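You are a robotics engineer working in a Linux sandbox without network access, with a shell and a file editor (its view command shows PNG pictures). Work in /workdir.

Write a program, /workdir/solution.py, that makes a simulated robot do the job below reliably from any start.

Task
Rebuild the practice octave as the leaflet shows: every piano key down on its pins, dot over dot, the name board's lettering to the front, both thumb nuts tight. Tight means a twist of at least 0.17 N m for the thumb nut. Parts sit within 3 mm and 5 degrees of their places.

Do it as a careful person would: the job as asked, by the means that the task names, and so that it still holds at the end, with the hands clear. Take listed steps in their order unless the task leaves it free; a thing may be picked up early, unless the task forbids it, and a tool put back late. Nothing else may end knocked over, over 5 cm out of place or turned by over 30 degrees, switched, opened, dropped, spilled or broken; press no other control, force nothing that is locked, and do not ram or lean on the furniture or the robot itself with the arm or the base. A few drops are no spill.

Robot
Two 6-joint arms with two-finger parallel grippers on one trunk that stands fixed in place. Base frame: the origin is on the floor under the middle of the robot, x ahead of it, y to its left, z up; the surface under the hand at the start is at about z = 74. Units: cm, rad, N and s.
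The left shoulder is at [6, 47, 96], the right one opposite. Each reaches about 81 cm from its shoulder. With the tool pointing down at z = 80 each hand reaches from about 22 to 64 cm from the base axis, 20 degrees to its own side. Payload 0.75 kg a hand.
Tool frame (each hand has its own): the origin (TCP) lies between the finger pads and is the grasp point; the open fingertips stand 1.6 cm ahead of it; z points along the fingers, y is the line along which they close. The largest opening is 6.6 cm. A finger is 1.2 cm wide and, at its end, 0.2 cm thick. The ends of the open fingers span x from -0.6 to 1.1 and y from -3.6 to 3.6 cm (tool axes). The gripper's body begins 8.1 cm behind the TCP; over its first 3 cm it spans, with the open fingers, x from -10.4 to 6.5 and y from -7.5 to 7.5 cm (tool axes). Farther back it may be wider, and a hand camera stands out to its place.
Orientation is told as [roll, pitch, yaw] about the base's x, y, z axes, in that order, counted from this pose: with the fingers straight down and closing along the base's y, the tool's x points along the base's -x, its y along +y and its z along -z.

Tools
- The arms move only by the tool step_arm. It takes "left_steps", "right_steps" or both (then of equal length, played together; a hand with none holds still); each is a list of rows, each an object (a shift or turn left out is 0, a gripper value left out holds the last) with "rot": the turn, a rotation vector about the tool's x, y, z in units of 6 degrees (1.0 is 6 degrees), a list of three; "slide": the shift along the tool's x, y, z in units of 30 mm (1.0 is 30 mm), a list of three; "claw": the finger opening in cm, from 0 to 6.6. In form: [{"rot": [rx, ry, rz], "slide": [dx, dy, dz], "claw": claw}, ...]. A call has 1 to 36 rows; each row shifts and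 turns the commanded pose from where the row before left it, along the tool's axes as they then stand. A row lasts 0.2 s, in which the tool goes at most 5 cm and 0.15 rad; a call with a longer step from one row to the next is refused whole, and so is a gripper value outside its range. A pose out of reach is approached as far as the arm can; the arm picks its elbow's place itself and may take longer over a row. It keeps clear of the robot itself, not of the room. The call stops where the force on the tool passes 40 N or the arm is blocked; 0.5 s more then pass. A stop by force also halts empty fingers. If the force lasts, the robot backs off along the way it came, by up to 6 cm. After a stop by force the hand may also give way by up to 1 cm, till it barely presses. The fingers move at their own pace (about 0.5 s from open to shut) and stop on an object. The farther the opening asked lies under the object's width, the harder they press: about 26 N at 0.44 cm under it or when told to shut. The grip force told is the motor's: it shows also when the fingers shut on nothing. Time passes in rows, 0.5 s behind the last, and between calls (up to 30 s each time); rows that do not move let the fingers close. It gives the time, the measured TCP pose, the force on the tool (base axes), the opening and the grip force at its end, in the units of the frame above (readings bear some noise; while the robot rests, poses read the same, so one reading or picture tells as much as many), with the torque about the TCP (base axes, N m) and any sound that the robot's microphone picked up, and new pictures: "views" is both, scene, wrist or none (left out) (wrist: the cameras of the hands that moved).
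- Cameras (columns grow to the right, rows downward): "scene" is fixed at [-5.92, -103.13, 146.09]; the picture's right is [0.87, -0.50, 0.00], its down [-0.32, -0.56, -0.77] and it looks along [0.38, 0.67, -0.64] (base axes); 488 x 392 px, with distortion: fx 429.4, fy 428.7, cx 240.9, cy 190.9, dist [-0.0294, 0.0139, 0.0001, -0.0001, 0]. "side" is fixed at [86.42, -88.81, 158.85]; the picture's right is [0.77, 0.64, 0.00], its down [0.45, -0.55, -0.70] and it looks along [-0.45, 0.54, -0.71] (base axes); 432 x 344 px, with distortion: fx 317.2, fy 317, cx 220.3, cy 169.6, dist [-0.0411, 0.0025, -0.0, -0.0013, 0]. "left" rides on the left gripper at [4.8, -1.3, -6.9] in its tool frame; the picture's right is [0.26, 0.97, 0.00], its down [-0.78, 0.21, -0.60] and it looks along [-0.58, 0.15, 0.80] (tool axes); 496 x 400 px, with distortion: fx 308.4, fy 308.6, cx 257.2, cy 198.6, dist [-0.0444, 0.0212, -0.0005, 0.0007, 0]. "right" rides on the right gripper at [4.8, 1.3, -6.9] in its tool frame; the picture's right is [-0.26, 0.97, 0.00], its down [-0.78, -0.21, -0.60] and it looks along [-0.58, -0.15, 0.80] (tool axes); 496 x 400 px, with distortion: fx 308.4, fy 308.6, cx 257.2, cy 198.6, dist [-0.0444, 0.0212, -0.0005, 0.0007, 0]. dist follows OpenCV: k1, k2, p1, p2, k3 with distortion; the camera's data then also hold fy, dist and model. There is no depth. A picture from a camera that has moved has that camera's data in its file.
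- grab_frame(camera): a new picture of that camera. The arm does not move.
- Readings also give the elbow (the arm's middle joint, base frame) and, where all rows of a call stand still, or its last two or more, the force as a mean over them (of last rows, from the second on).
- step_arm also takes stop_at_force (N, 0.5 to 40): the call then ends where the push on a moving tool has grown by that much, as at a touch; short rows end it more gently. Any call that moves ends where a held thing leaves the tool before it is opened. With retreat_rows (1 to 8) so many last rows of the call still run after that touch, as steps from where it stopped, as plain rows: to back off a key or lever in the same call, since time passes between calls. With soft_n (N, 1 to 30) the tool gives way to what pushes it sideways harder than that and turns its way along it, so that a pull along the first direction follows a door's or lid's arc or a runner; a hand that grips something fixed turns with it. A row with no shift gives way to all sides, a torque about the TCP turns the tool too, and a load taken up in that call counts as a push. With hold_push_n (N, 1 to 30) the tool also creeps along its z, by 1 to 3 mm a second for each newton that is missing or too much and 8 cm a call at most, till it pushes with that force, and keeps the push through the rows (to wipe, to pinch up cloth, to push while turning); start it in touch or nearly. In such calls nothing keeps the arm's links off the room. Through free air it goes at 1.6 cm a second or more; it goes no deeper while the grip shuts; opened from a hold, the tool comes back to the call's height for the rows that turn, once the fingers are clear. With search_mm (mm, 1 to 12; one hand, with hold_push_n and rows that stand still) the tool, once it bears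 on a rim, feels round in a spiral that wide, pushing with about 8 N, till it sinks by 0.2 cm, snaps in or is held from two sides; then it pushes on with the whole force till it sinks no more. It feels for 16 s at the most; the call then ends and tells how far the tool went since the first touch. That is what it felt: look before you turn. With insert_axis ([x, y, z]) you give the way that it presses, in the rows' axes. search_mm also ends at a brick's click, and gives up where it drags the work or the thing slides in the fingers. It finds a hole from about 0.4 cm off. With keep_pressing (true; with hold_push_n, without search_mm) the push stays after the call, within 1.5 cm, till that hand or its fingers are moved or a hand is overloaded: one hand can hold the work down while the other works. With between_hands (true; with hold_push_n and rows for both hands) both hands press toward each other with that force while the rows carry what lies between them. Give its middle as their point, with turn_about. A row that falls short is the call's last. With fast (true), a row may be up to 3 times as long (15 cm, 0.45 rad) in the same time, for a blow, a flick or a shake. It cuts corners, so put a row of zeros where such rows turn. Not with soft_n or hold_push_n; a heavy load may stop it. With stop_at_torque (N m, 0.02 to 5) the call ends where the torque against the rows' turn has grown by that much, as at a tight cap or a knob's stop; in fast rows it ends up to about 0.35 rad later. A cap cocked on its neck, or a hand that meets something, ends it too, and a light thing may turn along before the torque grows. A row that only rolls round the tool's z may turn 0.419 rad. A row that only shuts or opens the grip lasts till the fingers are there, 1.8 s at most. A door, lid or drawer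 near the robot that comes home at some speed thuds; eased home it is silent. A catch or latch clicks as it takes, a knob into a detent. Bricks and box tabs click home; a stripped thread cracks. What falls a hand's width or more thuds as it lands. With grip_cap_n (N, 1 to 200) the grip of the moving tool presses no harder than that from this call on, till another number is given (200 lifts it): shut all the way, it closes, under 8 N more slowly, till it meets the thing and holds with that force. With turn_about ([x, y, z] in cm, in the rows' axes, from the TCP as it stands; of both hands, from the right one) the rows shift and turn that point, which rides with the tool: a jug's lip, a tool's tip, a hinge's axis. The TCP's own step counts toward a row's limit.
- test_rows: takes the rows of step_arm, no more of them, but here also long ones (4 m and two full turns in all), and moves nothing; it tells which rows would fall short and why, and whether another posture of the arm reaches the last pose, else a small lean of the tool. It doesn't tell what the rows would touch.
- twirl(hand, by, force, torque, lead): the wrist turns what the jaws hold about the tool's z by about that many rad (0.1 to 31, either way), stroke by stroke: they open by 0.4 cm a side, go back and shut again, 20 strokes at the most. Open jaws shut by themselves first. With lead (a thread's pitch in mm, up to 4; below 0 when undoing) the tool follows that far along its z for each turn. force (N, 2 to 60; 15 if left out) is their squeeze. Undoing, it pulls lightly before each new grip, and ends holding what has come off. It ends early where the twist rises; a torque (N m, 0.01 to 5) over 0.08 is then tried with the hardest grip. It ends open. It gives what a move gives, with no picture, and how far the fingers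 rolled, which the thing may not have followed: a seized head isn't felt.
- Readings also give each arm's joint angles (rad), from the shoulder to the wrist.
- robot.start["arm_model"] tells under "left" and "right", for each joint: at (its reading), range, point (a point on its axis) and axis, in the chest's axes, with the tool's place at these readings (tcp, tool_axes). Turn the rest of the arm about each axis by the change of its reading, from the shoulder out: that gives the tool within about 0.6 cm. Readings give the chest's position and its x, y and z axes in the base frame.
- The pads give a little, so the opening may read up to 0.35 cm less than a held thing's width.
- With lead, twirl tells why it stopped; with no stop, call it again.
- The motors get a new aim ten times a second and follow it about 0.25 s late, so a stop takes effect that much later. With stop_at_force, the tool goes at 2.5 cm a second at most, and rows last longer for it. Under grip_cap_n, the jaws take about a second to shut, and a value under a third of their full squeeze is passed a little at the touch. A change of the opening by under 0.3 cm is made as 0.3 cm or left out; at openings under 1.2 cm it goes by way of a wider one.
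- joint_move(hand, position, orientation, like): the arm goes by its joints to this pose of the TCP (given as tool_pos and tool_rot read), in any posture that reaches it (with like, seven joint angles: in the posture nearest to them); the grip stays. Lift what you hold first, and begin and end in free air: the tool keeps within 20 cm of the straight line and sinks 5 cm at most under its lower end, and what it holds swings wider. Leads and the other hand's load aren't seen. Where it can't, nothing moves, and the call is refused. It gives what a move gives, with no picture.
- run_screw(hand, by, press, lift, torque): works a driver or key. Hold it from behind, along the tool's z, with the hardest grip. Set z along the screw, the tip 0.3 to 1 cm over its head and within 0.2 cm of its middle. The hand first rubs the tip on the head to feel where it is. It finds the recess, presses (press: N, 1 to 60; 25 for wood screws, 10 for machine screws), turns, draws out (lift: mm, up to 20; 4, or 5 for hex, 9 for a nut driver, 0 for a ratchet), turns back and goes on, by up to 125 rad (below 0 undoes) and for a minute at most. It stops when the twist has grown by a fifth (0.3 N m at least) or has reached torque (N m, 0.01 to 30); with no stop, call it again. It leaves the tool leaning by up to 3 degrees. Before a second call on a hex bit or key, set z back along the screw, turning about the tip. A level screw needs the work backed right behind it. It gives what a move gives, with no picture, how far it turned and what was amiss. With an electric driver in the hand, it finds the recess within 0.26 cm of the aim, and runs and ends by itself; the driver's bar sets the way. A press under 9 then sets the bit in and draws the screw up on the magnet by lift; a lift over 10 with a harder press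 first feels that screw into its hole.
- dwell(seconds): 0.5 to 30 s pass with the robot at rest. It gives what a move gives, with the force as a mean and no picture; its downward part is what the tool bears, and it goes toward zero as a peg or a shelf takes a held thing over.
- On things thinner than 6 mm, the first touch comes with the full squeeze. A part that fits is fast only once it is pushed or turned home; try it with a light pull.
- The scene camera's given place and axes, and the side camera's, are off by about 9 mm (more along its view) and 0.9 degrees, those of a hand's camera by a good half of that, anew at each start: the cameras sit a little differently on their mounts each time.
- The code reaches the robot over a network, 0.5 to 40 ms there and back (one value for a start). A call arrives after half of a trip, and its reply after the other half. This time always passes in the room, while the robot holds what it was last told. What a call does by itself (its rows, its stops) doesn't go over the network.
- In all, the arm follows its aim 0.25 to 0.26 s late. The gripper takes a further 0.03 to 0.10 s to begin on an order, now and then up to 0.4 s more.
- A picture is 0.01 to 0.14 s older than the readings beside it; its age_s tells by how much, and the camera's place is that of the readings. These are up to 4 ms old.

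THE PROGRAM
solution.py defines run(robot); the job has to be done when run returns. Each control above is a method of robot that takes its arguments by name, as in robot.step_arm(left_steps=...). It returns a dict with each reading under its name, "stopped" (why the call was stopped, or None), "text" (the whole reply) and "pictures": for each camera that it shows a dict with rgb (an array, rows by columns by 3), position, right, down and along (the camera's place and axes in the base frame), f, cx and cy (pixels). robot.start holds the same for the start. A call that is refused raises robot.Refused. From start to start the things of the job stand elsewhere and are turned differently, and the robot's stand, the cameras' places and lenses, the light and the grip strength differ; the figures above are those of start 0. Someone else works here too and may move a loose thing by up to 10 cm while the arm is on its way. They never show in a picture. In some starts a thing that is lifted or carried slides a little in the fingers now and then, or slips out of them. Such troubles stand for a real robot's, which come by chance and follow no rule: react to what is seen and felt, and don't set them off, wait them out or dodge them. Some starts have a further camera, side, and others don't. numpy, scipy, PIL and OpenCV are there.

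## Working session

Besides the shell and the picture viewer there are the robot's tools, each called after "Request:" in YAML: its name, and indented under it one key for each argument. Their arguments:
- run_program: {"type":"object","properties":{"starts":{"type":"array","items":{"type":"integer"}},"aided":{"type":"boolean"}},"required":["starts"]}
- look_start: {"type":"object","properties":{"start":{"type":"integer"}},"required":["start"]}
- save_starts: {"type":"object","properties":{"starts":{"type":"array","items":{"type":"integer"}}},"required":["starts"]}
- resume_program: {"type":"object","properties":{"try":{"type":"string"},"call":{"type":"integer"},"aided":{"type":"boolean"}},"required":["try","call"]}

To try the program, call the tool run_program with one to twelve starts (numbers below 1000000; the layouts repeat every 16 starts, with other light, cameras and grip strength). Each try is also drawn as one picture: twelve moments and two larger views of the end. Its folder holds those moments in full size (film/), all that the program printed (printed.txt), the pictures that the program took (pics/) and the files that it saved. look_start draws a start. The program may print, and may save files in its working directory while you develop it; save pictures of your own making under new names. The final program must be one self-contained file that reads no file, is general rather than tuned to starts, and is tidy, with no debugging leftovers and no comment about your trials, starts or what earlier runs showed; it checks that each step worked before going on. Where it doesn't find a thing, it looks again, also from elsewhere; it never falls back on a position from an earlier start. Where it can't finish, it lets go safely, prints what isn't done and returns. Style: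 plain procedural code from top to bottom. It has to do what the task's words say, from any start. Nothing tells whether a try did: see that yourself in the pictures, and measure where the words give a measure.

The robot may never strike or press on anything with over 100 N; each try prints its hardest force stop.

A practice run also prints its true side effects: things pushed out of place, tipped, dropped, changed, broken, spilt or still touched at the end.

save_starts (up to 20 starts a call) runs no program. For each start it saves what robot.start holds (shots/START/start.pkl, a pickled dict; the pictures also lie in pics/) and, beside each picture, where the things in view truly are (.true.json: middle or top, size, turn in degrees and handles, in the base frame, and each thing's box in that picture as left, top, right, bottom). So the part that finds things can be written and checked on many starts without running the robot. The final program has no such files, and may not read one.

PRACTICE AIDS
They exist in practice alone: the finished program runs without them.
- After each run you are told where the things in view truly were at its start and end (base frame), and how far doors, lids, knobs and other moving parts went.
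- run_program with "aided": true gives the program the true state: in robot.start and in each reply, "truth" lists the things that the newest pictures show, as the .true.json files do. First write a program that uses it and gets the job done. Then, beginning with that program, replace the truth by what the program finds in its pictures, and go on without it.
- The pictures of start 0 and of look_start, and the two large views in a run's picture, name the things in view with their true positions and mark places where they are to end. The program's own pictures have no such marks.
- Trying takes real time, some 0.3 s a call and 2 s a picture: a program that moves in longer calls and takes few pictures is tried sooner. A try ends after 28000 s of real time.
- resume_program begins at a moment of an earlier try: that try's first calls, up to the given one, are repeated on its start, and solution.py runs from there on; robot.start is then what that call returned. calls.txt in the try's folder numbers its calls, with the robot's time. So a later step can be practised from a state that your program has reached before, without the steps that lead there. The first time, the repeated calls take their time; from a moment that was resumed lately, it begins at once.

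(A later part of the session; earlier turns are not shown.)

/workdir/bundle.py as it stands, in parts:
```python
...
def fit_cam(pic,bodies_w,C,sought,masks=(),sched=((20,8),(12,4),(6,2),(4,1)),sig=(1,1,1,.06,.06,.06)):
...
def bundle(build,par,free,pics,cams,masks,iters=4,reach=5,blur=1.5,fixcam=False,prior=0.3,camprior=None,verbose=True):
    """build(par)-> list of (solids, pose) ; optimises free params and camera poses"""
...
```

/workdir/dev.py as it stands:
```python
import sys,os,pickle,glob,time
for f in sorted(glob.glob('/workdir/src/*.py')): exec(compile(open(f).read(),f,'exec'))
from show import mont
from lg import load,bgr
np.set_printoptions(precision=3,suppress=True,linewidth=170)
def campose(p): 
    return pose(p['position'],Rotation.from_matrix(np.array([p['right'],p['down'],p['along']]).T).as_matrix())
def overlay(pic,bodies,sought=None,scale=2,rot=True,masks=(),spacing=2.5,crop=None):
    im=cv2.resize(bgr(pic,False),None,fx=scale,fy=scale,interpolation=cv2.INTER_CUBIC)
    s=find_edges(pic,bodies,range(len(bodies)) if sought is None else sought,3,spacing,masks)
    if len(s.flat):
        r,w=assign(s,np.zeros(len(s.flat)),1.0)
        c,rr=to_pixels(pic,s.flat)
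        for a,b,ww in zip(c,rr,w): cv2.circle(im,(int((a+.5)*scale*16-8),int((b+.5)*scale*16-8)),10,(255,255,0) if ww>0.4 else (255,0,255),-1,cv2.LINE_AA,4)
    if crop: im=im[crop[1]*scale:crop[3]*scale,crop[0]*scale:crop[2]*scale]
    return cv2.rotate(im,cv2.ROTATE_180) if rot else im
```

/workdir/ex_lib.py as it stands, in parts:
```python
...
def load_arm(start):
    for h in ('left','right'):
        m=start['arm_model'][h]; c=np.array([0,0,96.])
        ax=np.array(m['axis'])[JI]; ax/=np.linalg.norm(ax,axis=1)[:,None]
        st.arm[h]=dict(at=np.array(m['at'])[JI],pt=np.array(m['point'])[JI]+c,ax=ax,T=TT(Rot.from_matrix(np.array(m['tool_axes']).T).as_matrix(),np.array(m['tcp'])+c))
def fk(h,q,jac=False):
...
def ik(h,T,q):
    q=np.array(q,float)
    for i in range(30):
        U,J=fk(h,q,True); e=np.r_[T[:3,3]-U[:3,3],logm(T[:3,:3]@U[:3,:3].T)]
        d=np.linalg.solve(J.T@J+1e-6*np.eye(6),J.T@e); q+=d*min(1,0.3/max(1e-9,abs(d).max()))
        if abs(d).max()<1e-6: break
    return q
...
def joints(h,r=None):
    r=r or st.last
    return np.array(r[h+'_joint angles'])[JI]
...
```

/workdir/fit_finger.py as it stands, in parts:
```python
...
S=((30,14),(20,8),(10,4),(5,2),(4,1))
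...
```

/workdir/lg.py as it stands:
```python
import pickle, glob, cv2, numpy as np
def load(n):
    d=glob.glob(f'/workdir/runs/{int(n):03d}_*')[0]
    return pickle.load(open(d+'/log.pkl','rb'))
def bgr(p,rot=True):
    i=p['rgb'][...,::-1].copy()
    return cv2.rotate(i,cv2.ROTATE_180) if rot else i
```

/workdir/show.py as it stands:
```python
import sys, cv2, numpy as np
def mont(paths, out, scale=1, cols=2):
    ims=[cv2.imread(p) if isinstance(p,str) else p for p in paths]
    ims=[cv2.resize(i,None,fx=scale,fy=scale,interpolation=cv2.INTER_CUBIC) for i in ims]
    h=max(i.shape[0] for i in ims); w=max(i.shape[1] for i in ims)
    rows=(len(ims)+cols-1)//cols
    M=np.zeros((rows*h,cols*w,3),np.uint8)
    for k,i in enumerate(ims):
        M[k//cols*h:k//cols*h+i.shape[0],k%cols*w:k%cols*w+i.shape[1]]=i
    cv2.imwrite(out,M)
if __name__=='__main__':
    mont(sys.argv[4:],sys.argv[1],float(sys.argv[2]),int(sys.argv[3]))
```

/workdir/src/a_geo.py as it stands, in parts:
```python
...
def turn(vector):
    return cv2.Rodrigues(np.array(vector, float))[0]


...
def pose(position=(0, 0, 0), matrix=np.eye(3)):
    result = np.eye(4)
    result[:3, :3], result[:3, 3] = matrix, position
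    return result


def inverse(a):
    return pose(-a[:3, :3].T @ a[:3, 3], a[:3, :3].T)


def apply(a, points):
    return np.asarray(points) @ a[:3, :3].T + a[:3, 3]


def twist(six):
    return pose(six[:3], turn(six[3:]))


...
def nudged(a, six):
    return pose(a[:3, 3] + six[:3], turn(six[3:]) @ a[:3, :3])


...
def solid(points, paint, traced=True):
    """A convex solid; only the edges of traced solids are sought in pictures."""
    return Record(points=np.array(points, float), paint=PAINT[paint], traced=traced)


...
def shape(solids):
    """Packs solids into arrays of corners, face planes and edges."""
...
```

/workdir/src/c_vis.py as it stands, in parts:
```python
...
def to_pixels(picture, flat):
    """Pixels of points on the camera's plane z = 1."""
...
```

View /workdir/tmp/a.png

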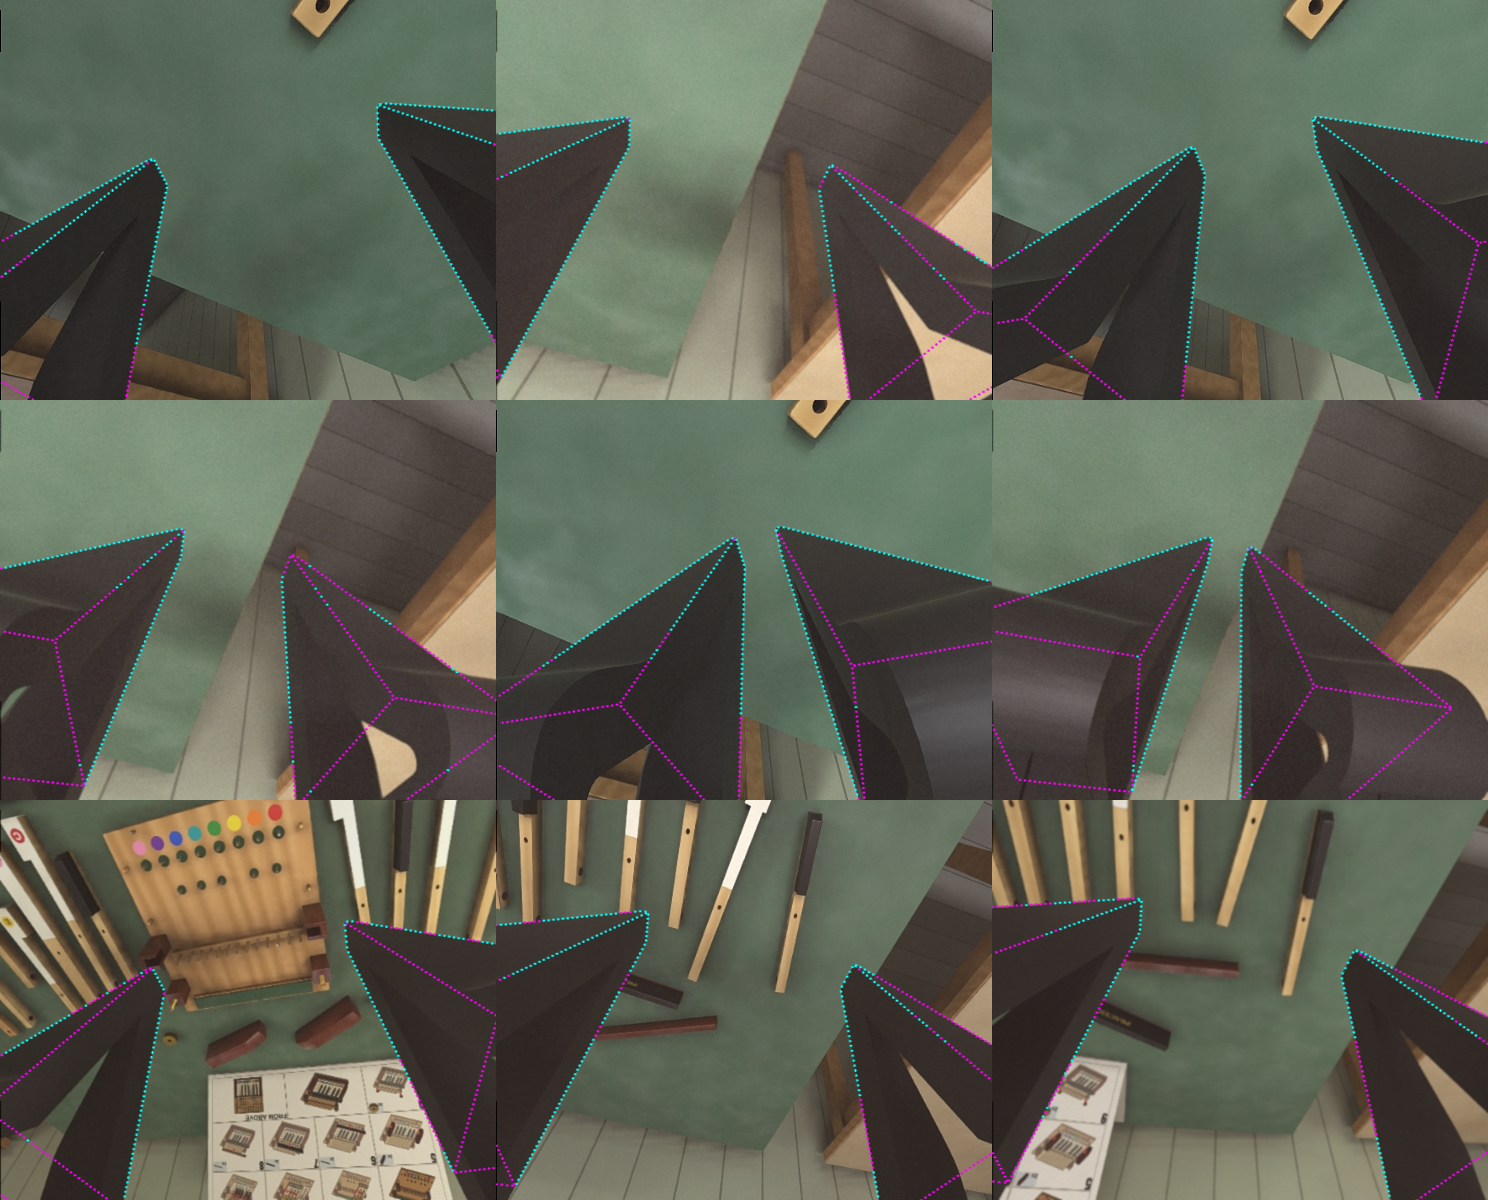

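```bash
cd /workdir
cat > src/b_fing.py <<'E'


def finger_solids(opening, margin=0.0):
    """The two tapered fingers in the tool's frame, grown by a margin."""
    solids = []
    for side in (1, -1):
        tip = itertools.product((-0.204 - margin, 0.803 + margin), (-0.006 - margin, 0.162 + margin), (1.627 + margin,))
        root = itertools.product((-2.452 - margin, 2.027 + margin), (0.622 - margin, 2.949 + margin), (-4.6,))
        solids.append(solid([(x, side * (opening / 2 + y), z) for x, y, z in (*tip, *root)], "finger"))
    return solids


def finger_mask(opening):
    """What the fingers and their rounded roots hide from the hand's camera."""
    profile = ((2.1, -4.3), (2.9, -4.7), (3.25, -5.4), (3.1, -6.4), (-2.6, -4.3), (-3.2, -6.4))
    roots = [solid([(x, side * (opening / 2 + y), z) for x, z in profile for y in (0.55, 3.1)], "finger")
             for side in (1, -1)]
    return shape(finger_solids(opening, 0.05) + roots)
E
cat > models_dev.py <<'E'
from bundle import *
def toolpose(r,h): return pose(r[h+'_tool_pos'],Rotation.from_euler('xyz',r[h+'_tool_rot']).as_matrix()@DOWN)
def mount(r,h,err): 
    C=inverse(toolpose(r,h))@campose(r['pictures'][h]); return nudged(C,np.array(err))
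ERR0={'right':[-0.336,-0.387,0.327,-0.001,0,-0.004],'left':[0.431,0.726,-0.474,-0.007,-0.006,0.001]}
DOTS=['red','orange','yellow','green','teal','blue','purple','pink']
FP=dict(W=12.,Lb=28.,T=1.2,pitch=2.4,dx=2.4,dr=.8,wx=4.45,wr=.7,fh=.2,bx=8.4,br=.6,b0=7.55,b1=4.7,b2=.45,b3=-2.3,b4=-5.1,fpr=.17,fph=1.4,bph=1.4,
  rx=17.,rw=.5,ry=9.9,rh=1.0,pr=.17,ph=3.2,d1=4.9,d2=12.,dy=11.05,dwr=.3,dh=.8,sx=.55,sy=8.35,sr=.2,sh=.8,
  px0=14.,px1=16.2,py0=9.75,py1=12.,pz=6.,pzs=3.3,pw=.55,pwy=.5,qx0=22.,qx1=24.2,qy0=9.8,qy1=12.,qz=3.3,stx=23.1,sty=10.9,str=.3,sth=2.,kx0=25.1,kx1=27.4,ky=10.,kz=.7,kz2=1.0,kin=0.02)
for i,y in enumerate([9.5,7.8,6.25,4.7,3.2,1.7,.2,-1.3,-2.9,-4.4,-5.9,-7.4,-9.4]): FP[f'p{i}']=y
def frame_solids(p):
    T=p['T']; S=[box((0,p['Lb']),(-p['W'],p['W']),(0,T),'board')]
    for i,c in enumerate(DOTS):
        y=(3.5-i)*p['pitch']
        S+=[rod(p['dx'],y,p['dr'],(T-.02,T+.005),c,16),rod(p['wx'],y,p['wr'],(T,T+p['fh']),'felt',16),rod(p['wx'],y,p['fpr'],(T+p['fh'],T+p['fph']),'steel')]
    for i in range(5): S+=[rod(p['bx'],p[f'b{i}'],p['br'],(T,T+p['fh']),'felt',16),rod(p['bx'],p[f'b{i}'],p['fpr'],(T+p['fh'],T+p['bph']),'steel')]
    S.append(box((p['rx']-p['rw'],p['rx']+p['rw']),(-p['ry'],p['ry']),(T,T+p['rh']),'board'))
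    for i in range(13): S.append(rod(p['rx'],p[f'p{i}'],p['pr'],(T+p['rh'],T+p['ph']),'steel'))
    for g in (1,-1):
        S+=[rod(p[k],g*p['dy'],p['dwr'],(T,T+p['dh']),'board') for k in ('d1','d2')]
        S.append(rod(p['sx'],g*p['sy'],p['sr'],(T,T+p['sh']),'steel'))
        ys=(g*p['py0'],g*p['py1'])
        S+=[box((p['px0'],p['px1']),ys,(T,T+p['pzs']),'mahogany'),box((p['px0'],p['px0']+p['pw']),ys,(T+p['pzs'],T+p['pz']),'mahogany'),box((p['px1']-p['pw'],p['px1']),ys,(T+p['pzs'],T+p['pz']),'mahogany'),box((p['px0']+p['pw'],p['px1']-p['pw']),(g*(p['py1']-p['pwy']),g*p['py1']),(T+p['pzs'],T+p['pz']),'mahogany')]
        S+=[box((p['qx0'],p['qx1']),(g*p['qy0'],g*p['qy1']),(T,T+p['qz']),'mahogany'),rod(p['stx'],g*p['sty'],p['str'],(T+p['qz'],T+p['qz']+p['sth']),'brass')]
    S+=[box((p['kx0'],p['kx1']),(-p['ky'],p['ky']),(T,T+p['kz']),'board'),box((p['kx0']+p['kin'],p['kx1']-p['kin']),(-p['ky']+p['kin'],p['ky']-p['kin']),(T+p['kz'],T+p['kz2']),'felt')]
    return S
E
cat > fit_frame.py <<'E'
from models_dev import *
s,L=load(4); O=[e['r'] for e in L if e['tag']=='orbit']; h='right'
M=mount(O[0],h,ERR0[h]); masks=[[(finger_mask(6.6),inverse(M))]]*len(O)
FW=pose([20.6,-26.6,74],turn([0,0,0.052])); pics=[r['pictures'][h] for r in O]
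f=shape(frame_solids(FP)); cams=[]
t=time.time()
for r,m in zip(O,masks):
    C,w,rms=fit_cam(r['pictures'][h],[(f,np.eye(4))],inverse(FW)@toolpose(r,h)@M,[0],m,((40,18),(30,12),(20,8),(12,4),(6,2.5)))
    cams.append(C); print(round(w,2),round(rms,2),end='; ')
print(time.time()-t)
pickle.dump((cams,FP),open('tmp/ff.pkl','wb'))
mont([overlay(pics[k],[(f,inverse(cams[k]))],masks=masks[k]) for k in (0,3,10,16)],'tmp/a.png',1,2)
E
python3 fit_frame.py
```

```text
0.68 0.71; 0.65 0.75; 0.64 0.84; 0.63 0.81; 0.59 1.0; 0.55 0.8; 0.53 0.97; 0.5 0.82; 0.65 0.83; 0.6 0.89; 0.58 0.83; 0.5 0.82; 0.58 0.8; 0.63 0.87; 0.54 0.96; 0.54 0.79; 0.51 0.7; 0.5 0.9; 0.56 0.77; 0.55 0.83; 0.63 0.71; 0.54 0.82; 0.6 0.84; 0.53 0.87; 0.6 0.85; 0.63 0.91; 1.793139934539795
```

View /workdir/tmp/a.png

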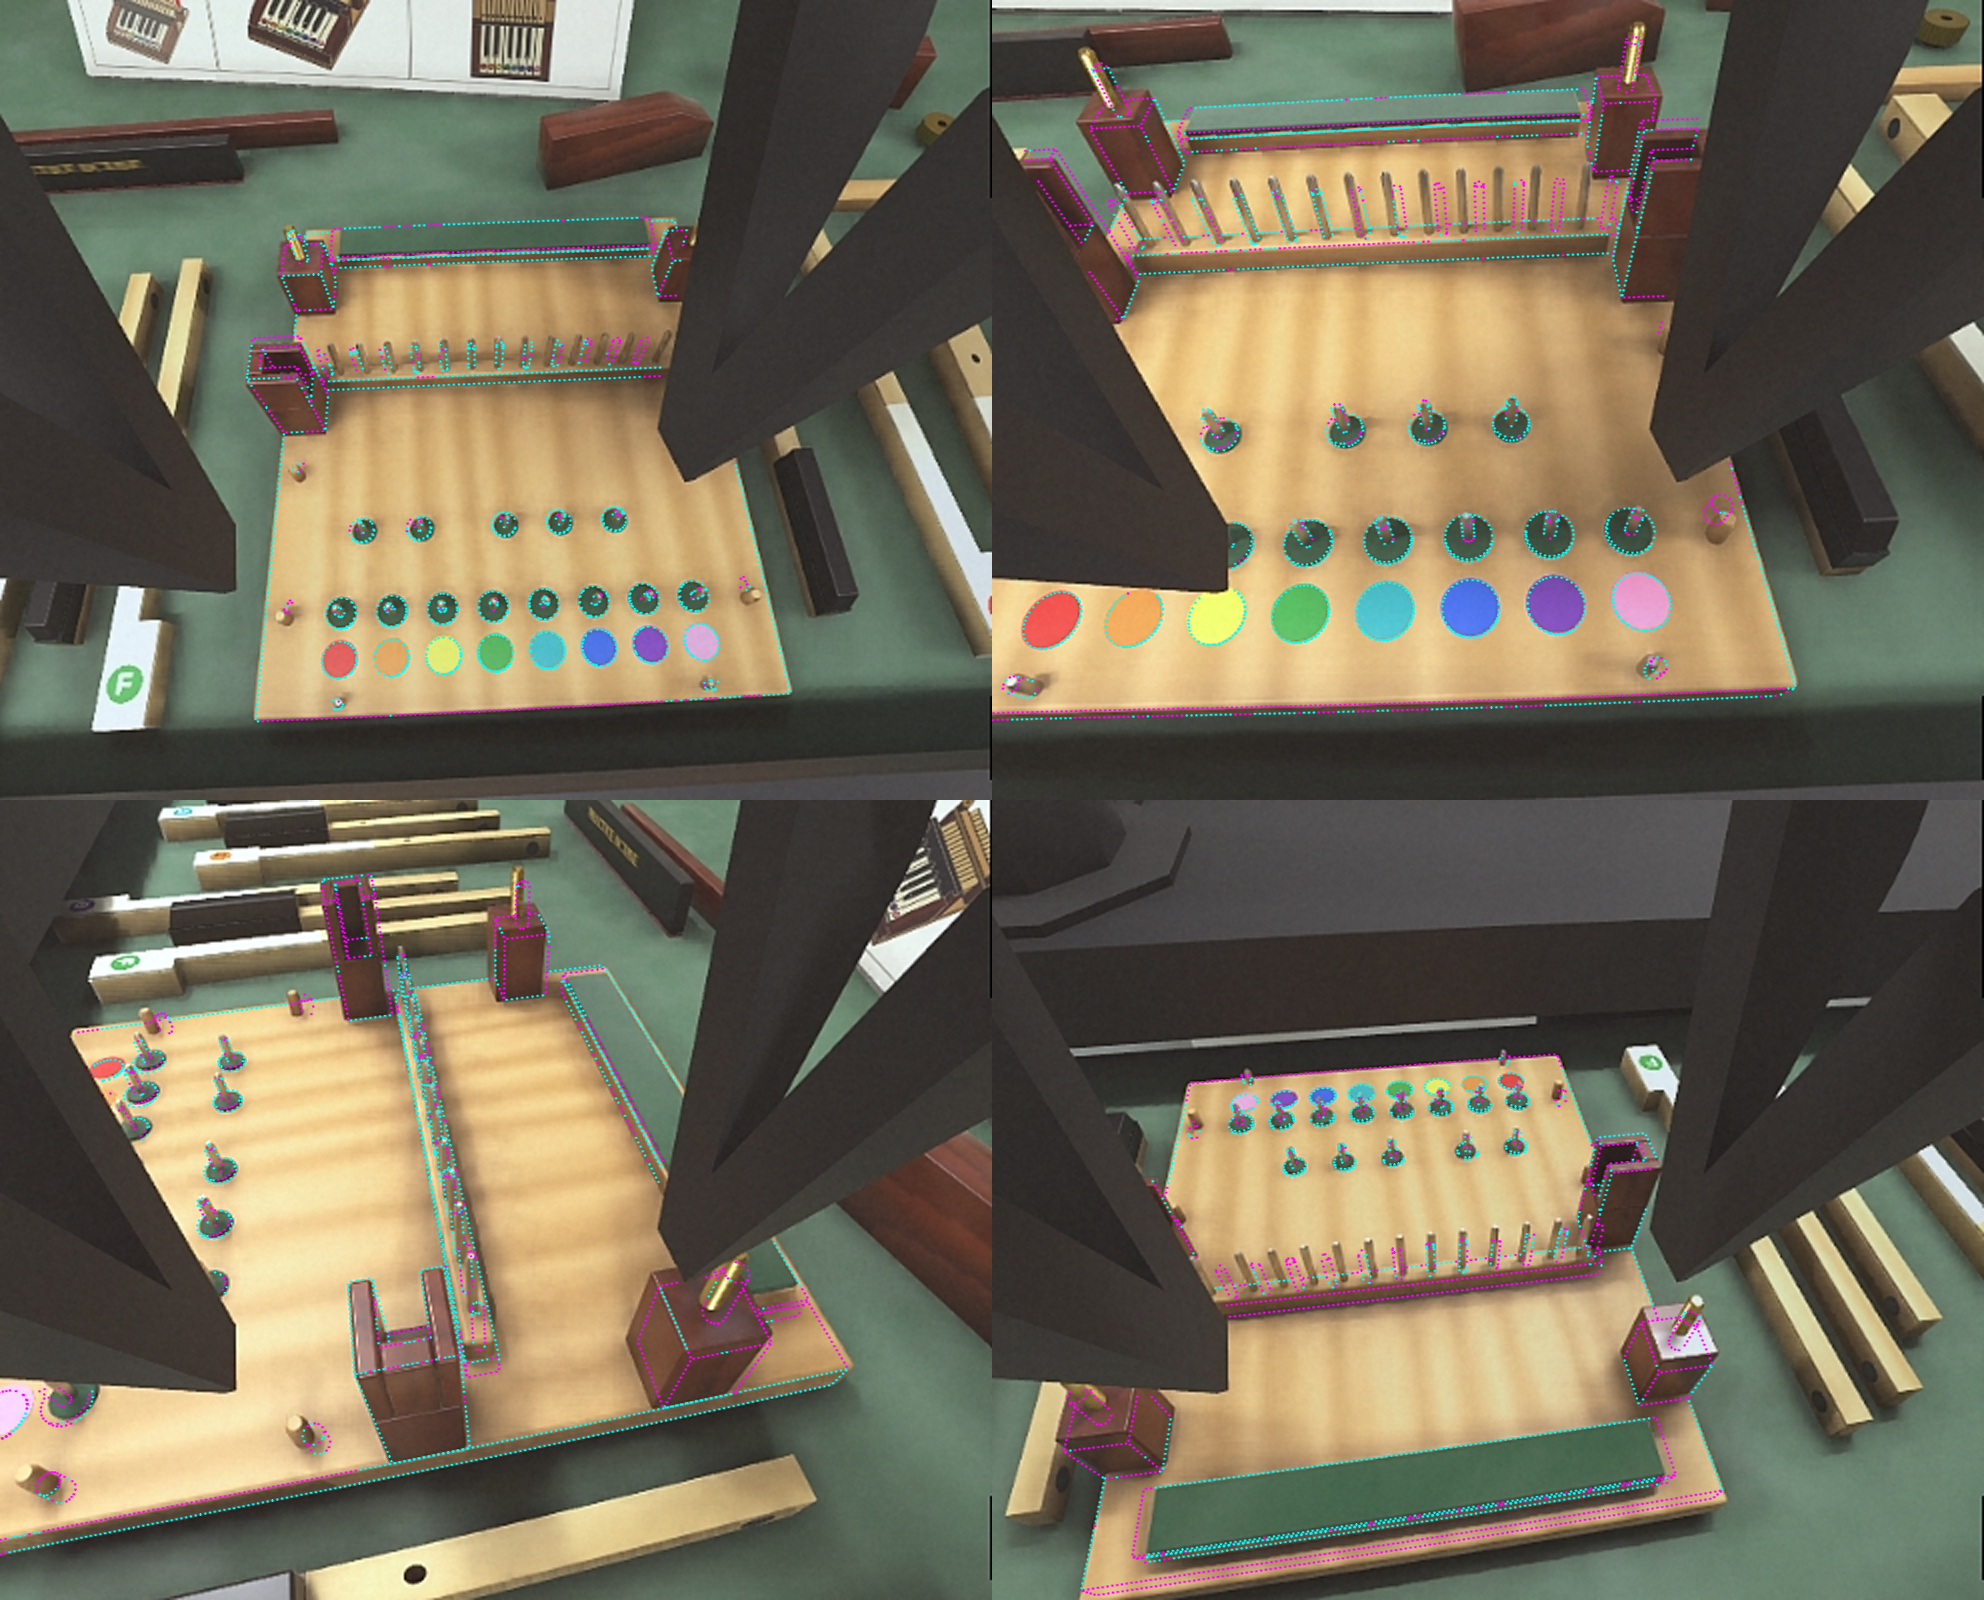

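```bash
cd /workdir; cat > fit_frame2.py <<'E'
from models_dev import *
s,L=load(4); O=[e['r'] for e in L if e['tag']=='orbit']; h='right'
M=mount(O[0],h,ERR0[h]); masks=[[(finger_mask(6.6),inverse(M))]]*len(O); pics=[r['pictures'][h] for r in O]
cams,p=pickle.load(open('tmp/ff.pkl','rb'))
for i,y in enumerate([8.95,7.5,6.05,4.6,3.15,1.8,.4,-.95,-2.3,-3.7,-5.1,-6.5,-8.4]): p[f'p{i}']=y
p.update(d1=4.5,d2=11.6,Lb=28.5,qz=3.6,ky=9.55,ry=9.55,ph=3.4,dh=1.0,qx0=21.8,qx1=24.,stx=22.9,sth=2.1,pz=5.9,pw=.5,fph=1.5,bph=1.5)
build=lambda p:[(frame_solids(p),np.eye(4))]
free=[k for k in p if k not in('pitch','kin')]
bundle(build,p,free,pics,cams,masks,3,10,4)
bundle(build,p,free,pics,cams,masks,3,6,2)
sd=bundle(build,p,free,pics,cams,masks,4,4,1.2); pp(p,sd)
pickle.dump((cams,p),open('tmp/ff2.pkl','wb'))
f=shape(frame_solids(p))
mont([overlay(pics[k],[(f,inverse(cams[k]))],masks=masks[k],spacing=3.5) for k in (3,10,16,7)],'tmp/a.png',1,2)
E
time python3 fit_frame2.py
```

```text
it 0 rms,w [0.79  0.641] maxstep 0.422
it 1 rms,w [0.858 0.627] maxstep 0.133
it 2 rms,w [0.861 0.63 ] maxstep 0.147
it 0 rms,w [0.481 0.568] maxstep 0.115
it 1 rms,w [0.479 0.568] maxstep 0.037
it 2 rms,w [0.471 0.568] maxstep 0.073
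it 0 rms,w [0.39  0.523] maxstep 0.082
it 1 rms,w [0.388 0.523] maxstep 0.017
it 2 rms,w [0.384 0.525] maxstep 0.009
it 3 rms,w [0.383 0.525] maxstep 0.009
W=12.134 Lb=28.461 T=1.388(0.02) pitch=2.400 dx=2.413 dr=0.810 wx=4.458 wr=0.719 fh=0.083 bx=8.335 br=0.614 b0=7.438 b1=4.559 b2=0.341 b3=-2.401 b4=-5.144 fpr=0.175 fph=1.322 bph=1.331(0.02) rx=16.895 rw=0.456 ry=9.527 rh=1.172 pr=0.180 ph=3.820 d1=4.254 d2=11.396 dy=10.962 dwr=0.311 dh=0.940(0.02) sx=0.592 sy=8.164 sr=0.208 sh=0.049(0.03) px0=13.759 px1=15.947 py0=9.776 py1=12.161 pz=5.901 pzs=3.300 pw=0.492 pwy=0.703 qx0=21.620 qx1=24.006 qy0=9.768 qy1=12.158 qz=3.981 stx=22.815 sty=10.976 str=0.275 sth=2.182 kx0=25.135 kx1=27.622 ky=9.620 kz=1.007 kz2=0.998 kin=0.020 p0=8.885 p1=7.439 p2=5.996 p3=4.556 p4=3.117 p5=1.709 p6=0.335 p7=-1.036 p8=-2.403 p9=-3.776 p10=-5.146 p11=-6.515 p12=-8.405
real	0m8.646s
user	0m10.606s
sys	0m0.169s
```

View /workdir/tmp/a.png

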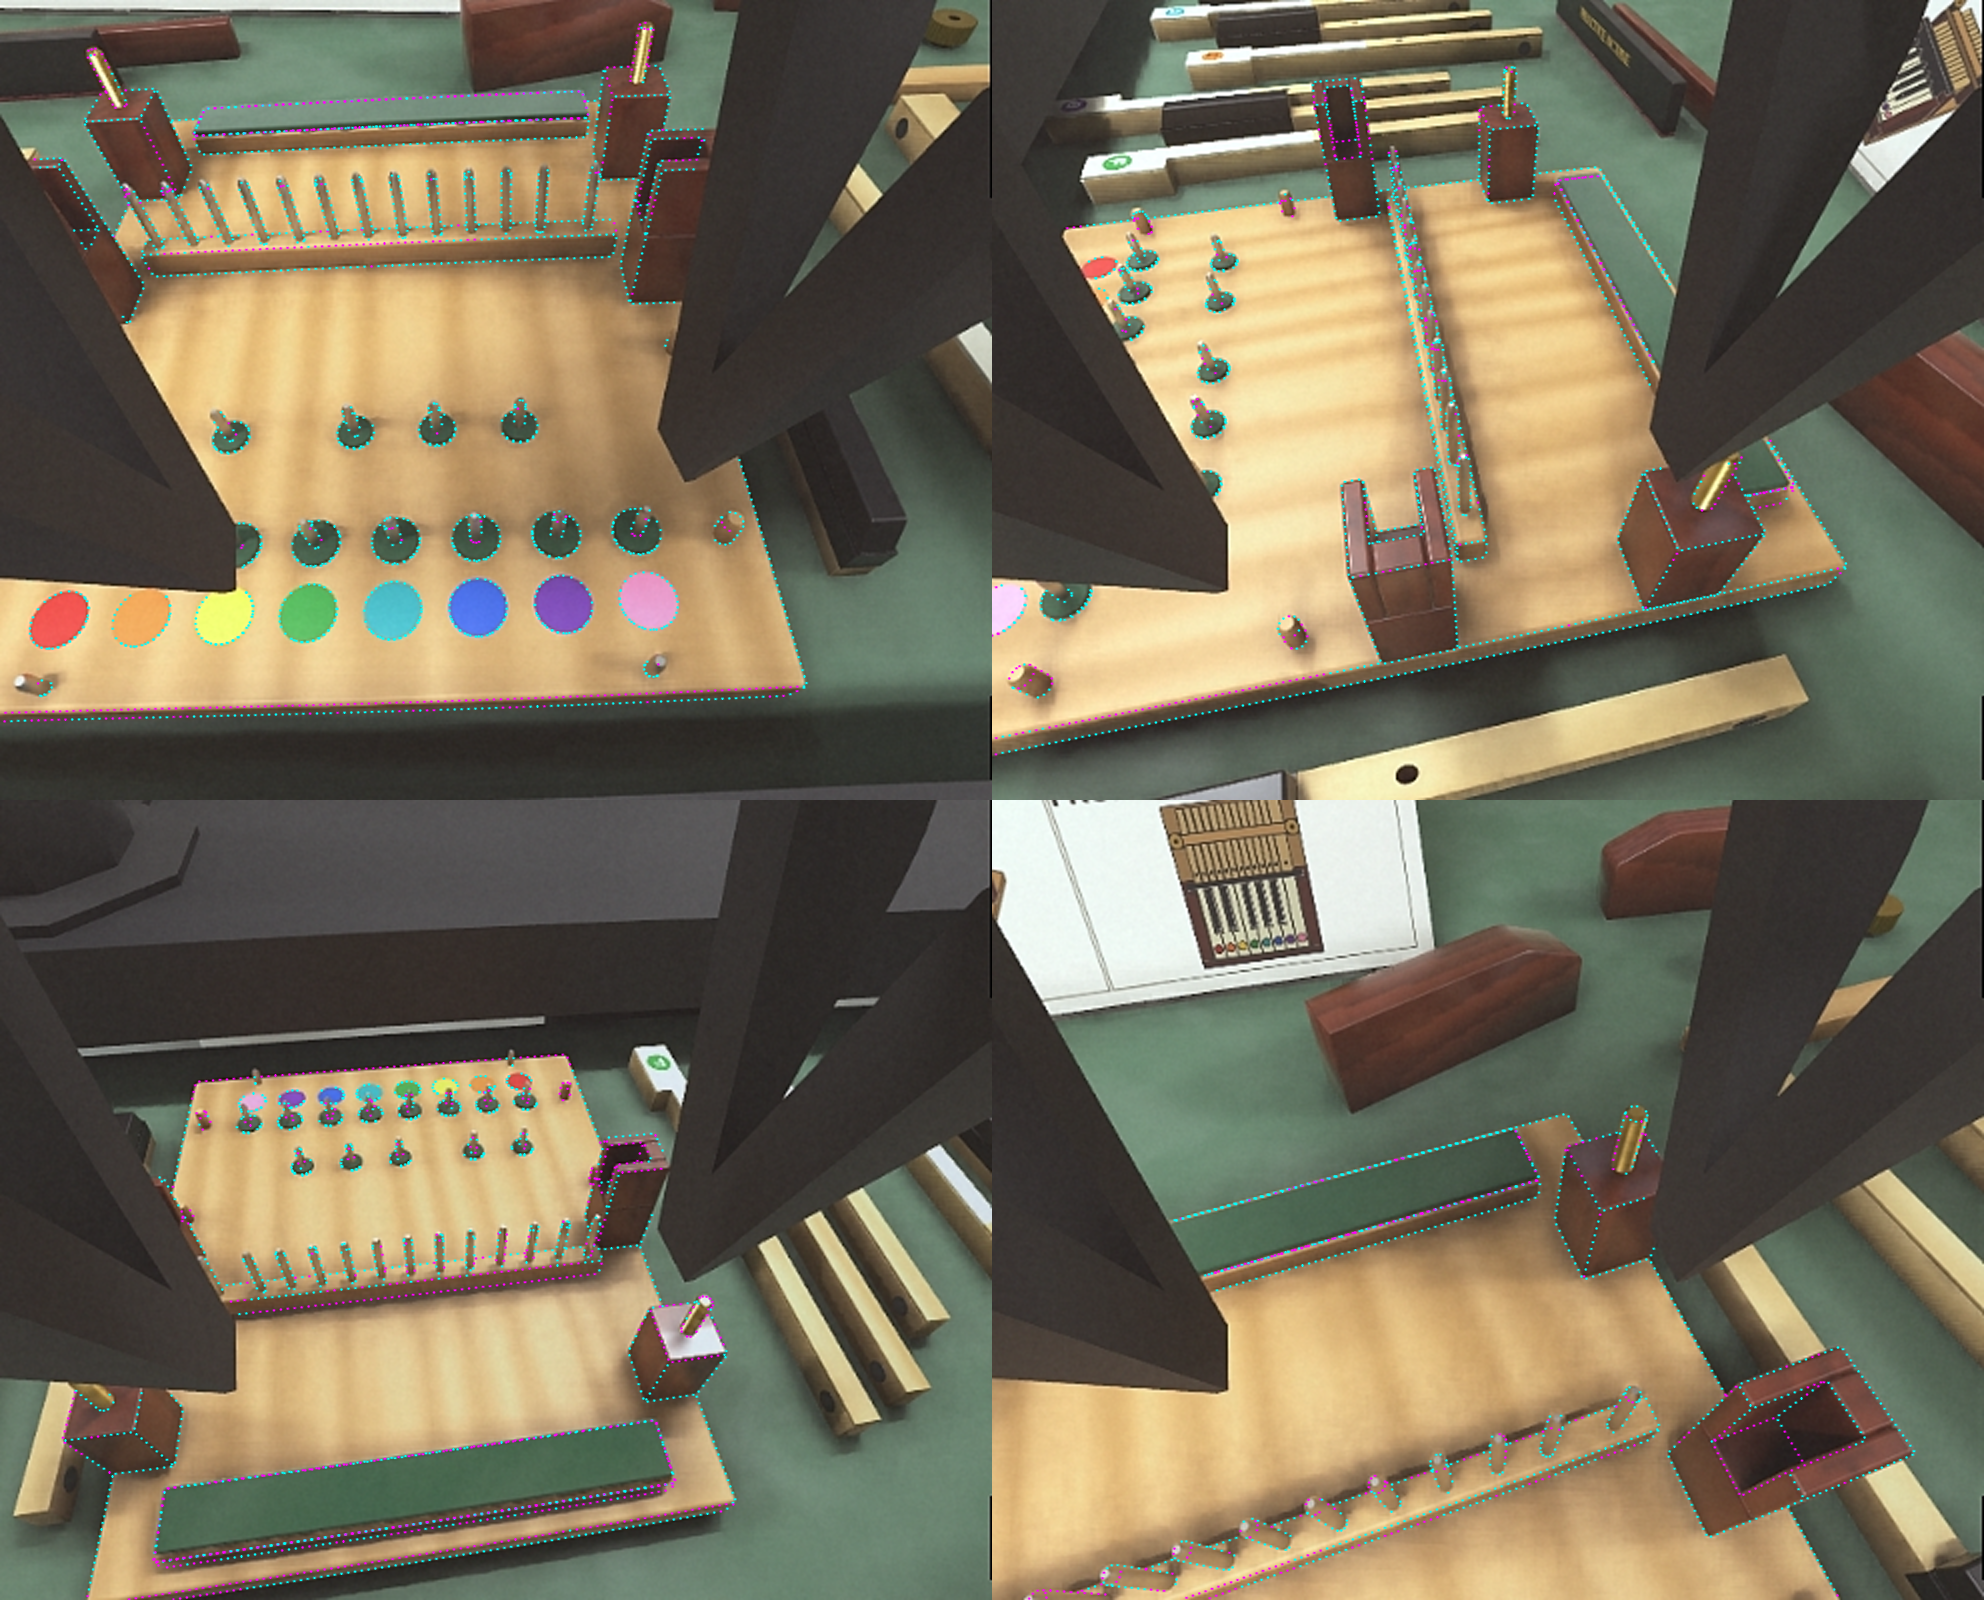

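```bash
cd /workdir; python3 - <<'E'
import re
s=open('models_dev.py').read()
s=s.replace("S=[box((0,p['Lb'])","S=[box((p['L0'],p['Lb'])")
open('models_dev.py','w').write(s)
E
cat > fit_frame3.py <<'E'
from models_dev import *
s,L=load(4); O=[e['r'] for e in L if e['tag']=='orbit']; h='right'
M=mount(O[0],h,ERR0[h]); masks=[[(finger_mask(6.6),inverse(M))]]*len(O); pics=[r['pictures'][h] for r in O]
cams,p=pickle.load(open('tmp/ff2.pkl','rb')); k=2.35/2.4
p={a:b*k for a,b in p.items()}; p['L0']=0
for a in 'L0 Lb dx wx bx rx d1 d2 sx px0 px1 qx0 qx1 stx kx0 kx1'.split(): p[a]-=1.365
for C in cams: C[:3,3]*=k; C[0,3]-=1.365
p.update(sh=.95,fph=1.65,bph=1.65,kz=.8,kz2=1.1,pzs=3.1,dh=1.0,kin=0.03,wx=3.0)
build=lambda p:[(frame_solids(p),np.eye(4))]
free=[k for k in p if k not in('pitch','kin','wx')]
bundle(build,p,free,pics,cams,masks,2,5,1.5,verbose=False)
sd=bundle(build,p,free,pics,cams,masks,4,4,1.2,verbose=False); pp(p,sd)
pickle.dump((cams,p),open('tmp/ff3.pkl','wb'))
f=shape(frame_solids(p))
def zoom(k,P,sz=60,sc=5):
    q=apply(inverse(cams[k]),P); u,v=to_pixels(pics[k],q[None,:2]/q[2]); u=int(np.clip(u[0],sz,496-sz)); v=int(np.clip(v[0],40,360))
    return overlay(pics[k],[(f,inverse(cams[k]))],masks=masks[k],spacing=4,scale=sc,crop=(u-sz,v-40,u+sz,v+40))
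mont([zoom(3,[6.8,-2,2]),zoom(10,[5,7,2]),zoom(9,[3,-7,2]),zoom(17,[15.2,4,4]),zoom(10,[13,-10.7,6]),zoom(10,[21,-10.7,6]),zoom(11,[26,-9,2]),zoom(9,[1,-9,2]),zoom(7,[13,-10.7,6])],'tmp/a.png',1,3)
E
python3 fit_frame3.py
cat > fit_kin.py <<'E'
from models_dev import *
import ex_lib as xl
from scipy.optimize import least_squares
s,L=load(4); h='right'; xl.load_arm(s)
cams,p=pickle.load(open('tmp/ff3.pkl','rb')); f=shape(frame_solids(p))
O=[e for e in L if e['tag']=='orbit']; M=mount(O[0]['r'],h,ERR0[h]); m=[(finger_mask(6.6),inverse(M))]
FW=toolpose(O[-1]['r'],h)@M@inverse(cams[-1]); cams=list(cams)
for e in L:
    if e['tag']=='small' and e['r']['pictures']:
        C,w,rms=fit_cam(e['r']['pictures'][h],[(f,np.eye(4))],inverse(FW)@toolpose(e['r'],h)@M,[0],m); O.append(e); cams.append(C)
pickle.dump(([dict(q=xl.ik(h,toolpose(e['r'],h),xl.joints(h,e['r'])),T=toolpose(e['r'],h),C=C,qc=xl.ik(h,e['cmd'][h],xl.joints(h,e['r']))) for e,C in zip(O,cams)],M,FW),open('tmp/kin.pkl','wb'))
E
python3 fit_kin.py; cat > fit_kin2.py <<'E'
from models_dev import *
import ex_lib as xl
from scipy.optimize import least_squares
s,L=load(4); h='right'; xl.load_arm(s)
D,M,FW=pickle.load(open('tmp/kin.pkl','rb'))
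def true(x,d):
    return pose([x[0],x[1],74],turn([0,0,x[2]]))@d['C']@inverse(M@twist(x[3:9]))
def res(x):
    return np.r_[np.concatenate([gap(xl.fk(h,d['q']+x[9:15]),true(x,d))/[.1,.1,.1,.005,.005,.005] for d in D]),x[3:9]/[.03,.03,.03,.005,.005,.005],x[9:15]/0.03]
r=least_squares(res,np.r_[FW[:2,3],0.05,np.zeros(12)]); x=r.x; print(x)
for d in D[:44]:
    dq=xl.ik(h,true(x,d),d['q'])-d['q']
    print(d['q'].round(2),gap(d['T'],true(x,d)).round(3),(dq*1000).round(0),((d['qc']-d['q'])*1000).round(0))
E
python3 fit_kin2.py | sed 's/  */ /g'
```

```text
W=11.881 Lb=26.489 T=1.386(0.02) pitch=2.350 dx=0.996 dr=0.794 wx=3.000 wr=0.704 fh=0.083 bx=6.799 br=0.601 b0=7.285 b1=4.464 b2=0.335 b3=-2.351 b4=-5.037 fpr=0.171 fph=1.295 bph=1.304(0.02) rx=15.184 rw=0.446 ry=9.331 rh=1.153 pr=0.177 ph=3.746 d1=2.801 d2=9.799 dy=10.736 dwr=0.304 dh=0.913(0.02) sx=-0.799 sy=7.988 sr=0.199 sh=0.647(0.04) px0=12.116 px1=14.258 py0=9.574 py1=11.908 pz=5.775 pzs=3.233 pw=0.483 pwy=0.687 qx0=19.801 qx1=22.144 qy0=9.566 qy1=11.906 qz=3.891 stx=20.975 sty=10.743 str=0.267 sth=2.138 kx0=23.234 kx1=25.537 ky=9.416 kz=1.031 kz2=1.047 kin=0.030 p0=8.701 p1=7.284 p2=5.872 p3=4.463 p4=3.053 p5=1.674 p6=0.330 p7=-1.015 p8=-2.356 p9=-3.700 p10=-5.041 p11=-6.380 p12=-8.233 L0=-1.364
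[ 21.34 -24.592 0.02 0.003 -0.02 0.031 0.003 0.001 0.001 -0. 0.003 -0.002 0.053 -0.011 0.013]
[ 0.87 -0.09 1.95 0.08 1.39 0.59] [-0.533 0.744 0.085 0.037 0.031 -0.032] [ -4. -0. 0. 52. -10. 12.] [ -2. 16. -16. 3. 9. 1.]
[ 0.88 -0.05 2.1 0.08 1.14 0.84] [-0.472 0.791 0.056 0.035 0.031 -0.038] [-3. 3. -3. 53. -8. 10.] [-2. 14. 5. 4. -3. -1.]
[ 1.06 0.12 2.12 -0. 0.89 1.06] [-0.616 0.686 -0.021 0.032 0.03 -0.045] [ 1. 1. -0. 54. -15. 13.] [ 2. 14. 3. 4. -3. 2.]
[ 0.85 -0.11 2.44 -0. 0.83 0.55] [-0.366 0.767 -0.105 0.032 0.02 -0.05 ] [ 2. 6. -2. 51. -16. 17.] [ -3. -10. 10. 1. -8. -4.]
[ 0.89 0.26 1.92 -0. 0.96 0.59] [-0.555 0.796 0.008 0.036 0.027 -0.043] [ 2. 1. -1. 53. -12. 14.] [ 3. 13. -8. 1. 0. 0.]
[0.62 0.08 2.21 0. 0.86 0.62] [-0.2 0.844 -0.085 0.04 0.018 -0.047] [ -2. 6. -4. 57. -11. 8.] [ -1. -13. 2. -2. 0. 5.]
[ 0.75 0.4 1.66 -0. 1.08 0.46] [-0.381 0.417 0.868 0.059 0.065 -0.026] [-27. -8. -17. 97. 35. -44.] [ 2. 13. -8. 3. 4. -9.]
[0.49 0.22 1.98 0. 0.96 0.48] [-0.152 0.895 -0.142 0.041 0.01 -0.043] [ 1. 5. -0. 50. -15. 15.] [ -1. -20. 6. -4. -1. 4.]
[0.59 0.4 1.44 0.17 1.71 0.37] [-0.284 0.975 0.011 0.034 0.019 -0.029] [ 1. 6. -5. 48. -7. 17.] [ 3. 15. -9. 1. 5. 3.]
[ 0.51 -0.18 2.47 0. 0.86 -0.69] [-0.077 0.812 -0.212 0.04 0.009 -0.048] [ -2. 9. 1. 53. -21. 10.] [ -3. -13. 9. -2. -2. -6.]
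[ 0.29 0.05 2.19 0.01 0.89 -1.41] [ 0.071 0.885 -0.178 0.042 0.003 -0.045] [ 1. 8. -1. 53. -16. 13.] [ -1. 13. -15. -11. 12. 4.]
[ 0.28 0.28 1.86 0.01 1. -1.82] [ 0.003 0.97 -0.305 0.045 0.006 -0.043] [ 1. 9. -1. 54. -16. 14.] [ -1. 13. -12. -11. 7. 5.]
[ 0.43 -0.1 2. 0.01 1.24 -1.27] [-0.169 0.903 -0.127 0.049 0.012 -0.033] [ -3. 2. 3. 53. -15. 12.] [ 7. -17. 6. -7. 6. 9.]
[ 0.81 -0.03 2.32 -0. 0.83 -0.89] [-0.38 0.716 -0.104 0.041 0.022 -0.048] [ -3. 2. 4. 59. -20. 6.] [ 1. 12. 6. 1. 2. 2.]
[ 0.67 0.29 1.8 0. 1.05 -1.03] [-0.378 0.887 -0.087 0.044 0.019 -0.04 ] [ 0. 1. 2. 54. -17. 13.] [ -4. 14. -12. -2. 5. -4.]
[ 0.52 0.48 1.49 0. 1.17 -2.58] [-0.292 0.993 -0.156 0.048 0.018 -0.035] [ -0. 4. -0. 55. -12. 13.] [-4. 11. -9. -0. 3. -6.]
[ 0.5 0.47 1.3 0. 1.41 -2.8 ] [-0.35 0.991 -0.127 0.048 0.016 -0.027] [ 0. 0. 5. 52. -15. 17.] [ -2. -23. -14. -2. 4. -4.]
[ 0.74 0.4 1.66 -0. 1.1 -2.37] [-0.455 0.92 -0.059 0.043 0.025 -0.039] [ 0. 3. -2. 56. -12. 13.] [ 1. -25. 13. 0. -11. 5.]
[ 0.57 0.17 2. 0. 0.98 -2.73] [-0.232 0.89 -0.137 0.044 0.017 -0.043] [ -1. 5. -1. 57. -14. 9.] [ -4. -15. 4. -1. -2. -8.]
[ 0.71 0.1 1.82 0. 1.24 -0.79] [-0.4 0.85 -0.052 0.045 0.025 -0.032] [ -3. 2. 0. 54. -12. 10.] [ 3. -17. -13. -1. 9. 2.]
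[0.71 0.1 1.82 0. 1.25 0.7 ] [-0.448 0.887 -0.023 0.04 0.023 -0.034] [ 2. 2. -1. 48. -10. 19.] [ 1. -15. -9. -1. 4. 3.]
[ 0.87 0.47 1.5 -0. 1.17 2.17] [-0.621 0.843 0.024 0.04 0.033 -0.035] [ 0. 1. -3. 55. -9. 14.] [ 2. 11. -9. 3. 2. 4.]
[ 1.05 0.35 1.82 -0.01 0.99 2.06] [-0.711 0.697 0.043 0.032 0.032 -0.041] [ 2. -1. 0. 53. -12. 13.] [ 2. -23. 4. 7. 0. -13.]
[ 0.78 0.58 1.31 -0. 1.24 2.37] [-0.594 0.881 -0.075 0.044 0.031 -0.032] [ -0. 2. 0. 56. -11. 14.] [ -5. 14. -15. 5. 9. -3.]
[ 0.9 0.35 1.43 -0. 1.38 2.21] [-0.671 0.753 0.022 0.041 0.035 -0.028] [ -1. -1. 2. 54. -11. 15.] [ -3. -22. -2. 4. 10. -13.]
[ 0.79 0.06 2. -0. 1.09 0.8 ] [-0.421 0.836 -0.012 0.038 0.027 -0.04 ] [-1. 4. -4. 52. -8. 14.] [ -3. -14. 2. 5. 3. -14.]
[ 0.8 0.1 2.1 -0. 0.93 0.8 ] [-0.432 0.819 -0.051 0.036 0.023 -0.045] [ 2. 3. -2. 51. -12. 17.] [-1. 10. 7. 1. -4. -4.]
[0.81 0.1 2.13 0.02 0.91 0.81] [-0.397 0.815 -0.057 0.036 0.022 -0.045] [ 1. 4. -2. 52. -13. 13.] [ -1. -10. 7. 5. -3. -8.]
[ 0.83 0.1 2.13 -0.04 0.92 0.88] [-0.434 0.817 -0.077 0.036 0.023 -0.047] [ 1. 4. -3. 52. -12. 16.] [ 2. 10. -3. 1. 10. -3.]
[0.8 0.1 2.11 0. 0.92 0.79] [-0.405 0.821 -0.033 0.036 0.024 -0.044] [ 1. 4. -3. 53. -10. 13.] [ -3. 13. -10. 4. 5. -5.]
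[0.81 0.1 2.12 0.01 0.92 0.81] [-0.407 0.821 -0.048 0.036 0.022 -0.046] [ 1. 4. -2. 52. -12. 15.] [ 2. -13. 9. 4. -8. 2.]
[ 0.81 0.11 2.08 -0.02 0.95 0.83] [-0.452 0.818 -0.078 0.037 0.023 -0.044] [ 2. 3. -1. 51. -13. 16.] [ -2. 16. -10. 4. 2. -6.]
[ 0.8 0.11 2.1 -0.01 0.93 0.8 ] [-0.407 0.84 -0.059 0.036 0.024 -0.046] [ 1. 5. -4. 53. -11. 15.] [-6. -3. 1. 5. 4. -8.]
[0.82 0.11 2.08 0.01 0.96 0.81] [-0.436 0.812 -0.039 0.036 0.023 -0.044] [ 1. 3. -1. 51. -12. 14.] [ 1. -12. -10. 6. 4. -2.]
[0.82 0.08 2.13 0.04 0.93 0.79] [-0.406 0.84 -0.024 0.035 0.024 -0.045] [ 1. 4. -3. 53. -11. 14.] [ -3. -17. 7. 7. -3. -9.]
[ 0.8 0.11 2.12 -0.01 0.92 0.8 ] [-0.409 0.827 -0.074 0.037 0.023 -0.046] [ 1. 4. -2. 53. -13. 15.] [ -4. 13. -10. 5. -2. -7.]
[ 0.82 0.11 2.12 -0.01 0.91 0.81] [-0.426 0.803 -0.068 0.037 0.024 -0.045] [ 1. 4. -2. 53. -13. 14.] [ 4. 8. -3. -4. -2. 1.]
[0.84 0.06 2.16 0.04 0.92 0.81] [-0.44 0.817 -0.009 0.036 0.024 -0.044] [ 1. 3. -2. 53. -12. 13.] [ 1. -16. 3. 9. 9. -6.]
[0.81 0.08 2.13 0.01 0.92 0.8 ] [-0.425 0.827 -0.039 0.036 0.024 -0.044] [ 1. 4. -3. 53. -11. 14.] [ 0. 15. -15. -3. 4. 3.]
[0.8 0.11 2.13 0.02 0.91 0.79] [-0.406 0.836 -0.038 0.035 0.022 -0.046] [ 2. 4. -3. 52. -12. 15.] [-1. 12. -9. 2. 0. -2.]
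[ 0.76 0.11 2.05 -0.01 1.02 0.75] [-0.381 0.856 -0.057 0.036 0.023 -0.044] [ 0. 5. -5. 52. -9. 15.] [ -3. -10. -11. -1. 6. -0.]
[0.81 0.11 2.1 0.01 0.94 0.8 ] [-0.41 0.816 -0.033 0.037 0.023 -0.046] [ 1. 3. -2. 53. -12. 15.] [ 2. -3. 5. -0. -1. 6.]
[0.83 0.11 2.11 0. 0.93 0.84] [-0.441 0.826 -0.046 0.036 0.023 -0.045] [ 1. 3. -2. 52. -13. 15.] [ 7. -19. 8. -6. -2. 8.]
[ 0.83 0.06 2.16 -0.02 0.92 0.84] [-0.443 0.796 -0.061 0.037 0.024 -0.045] [ 1. 3. -2. 54. -12. 13.] [ 1. -16. 6. -1. -2. -11.]
```

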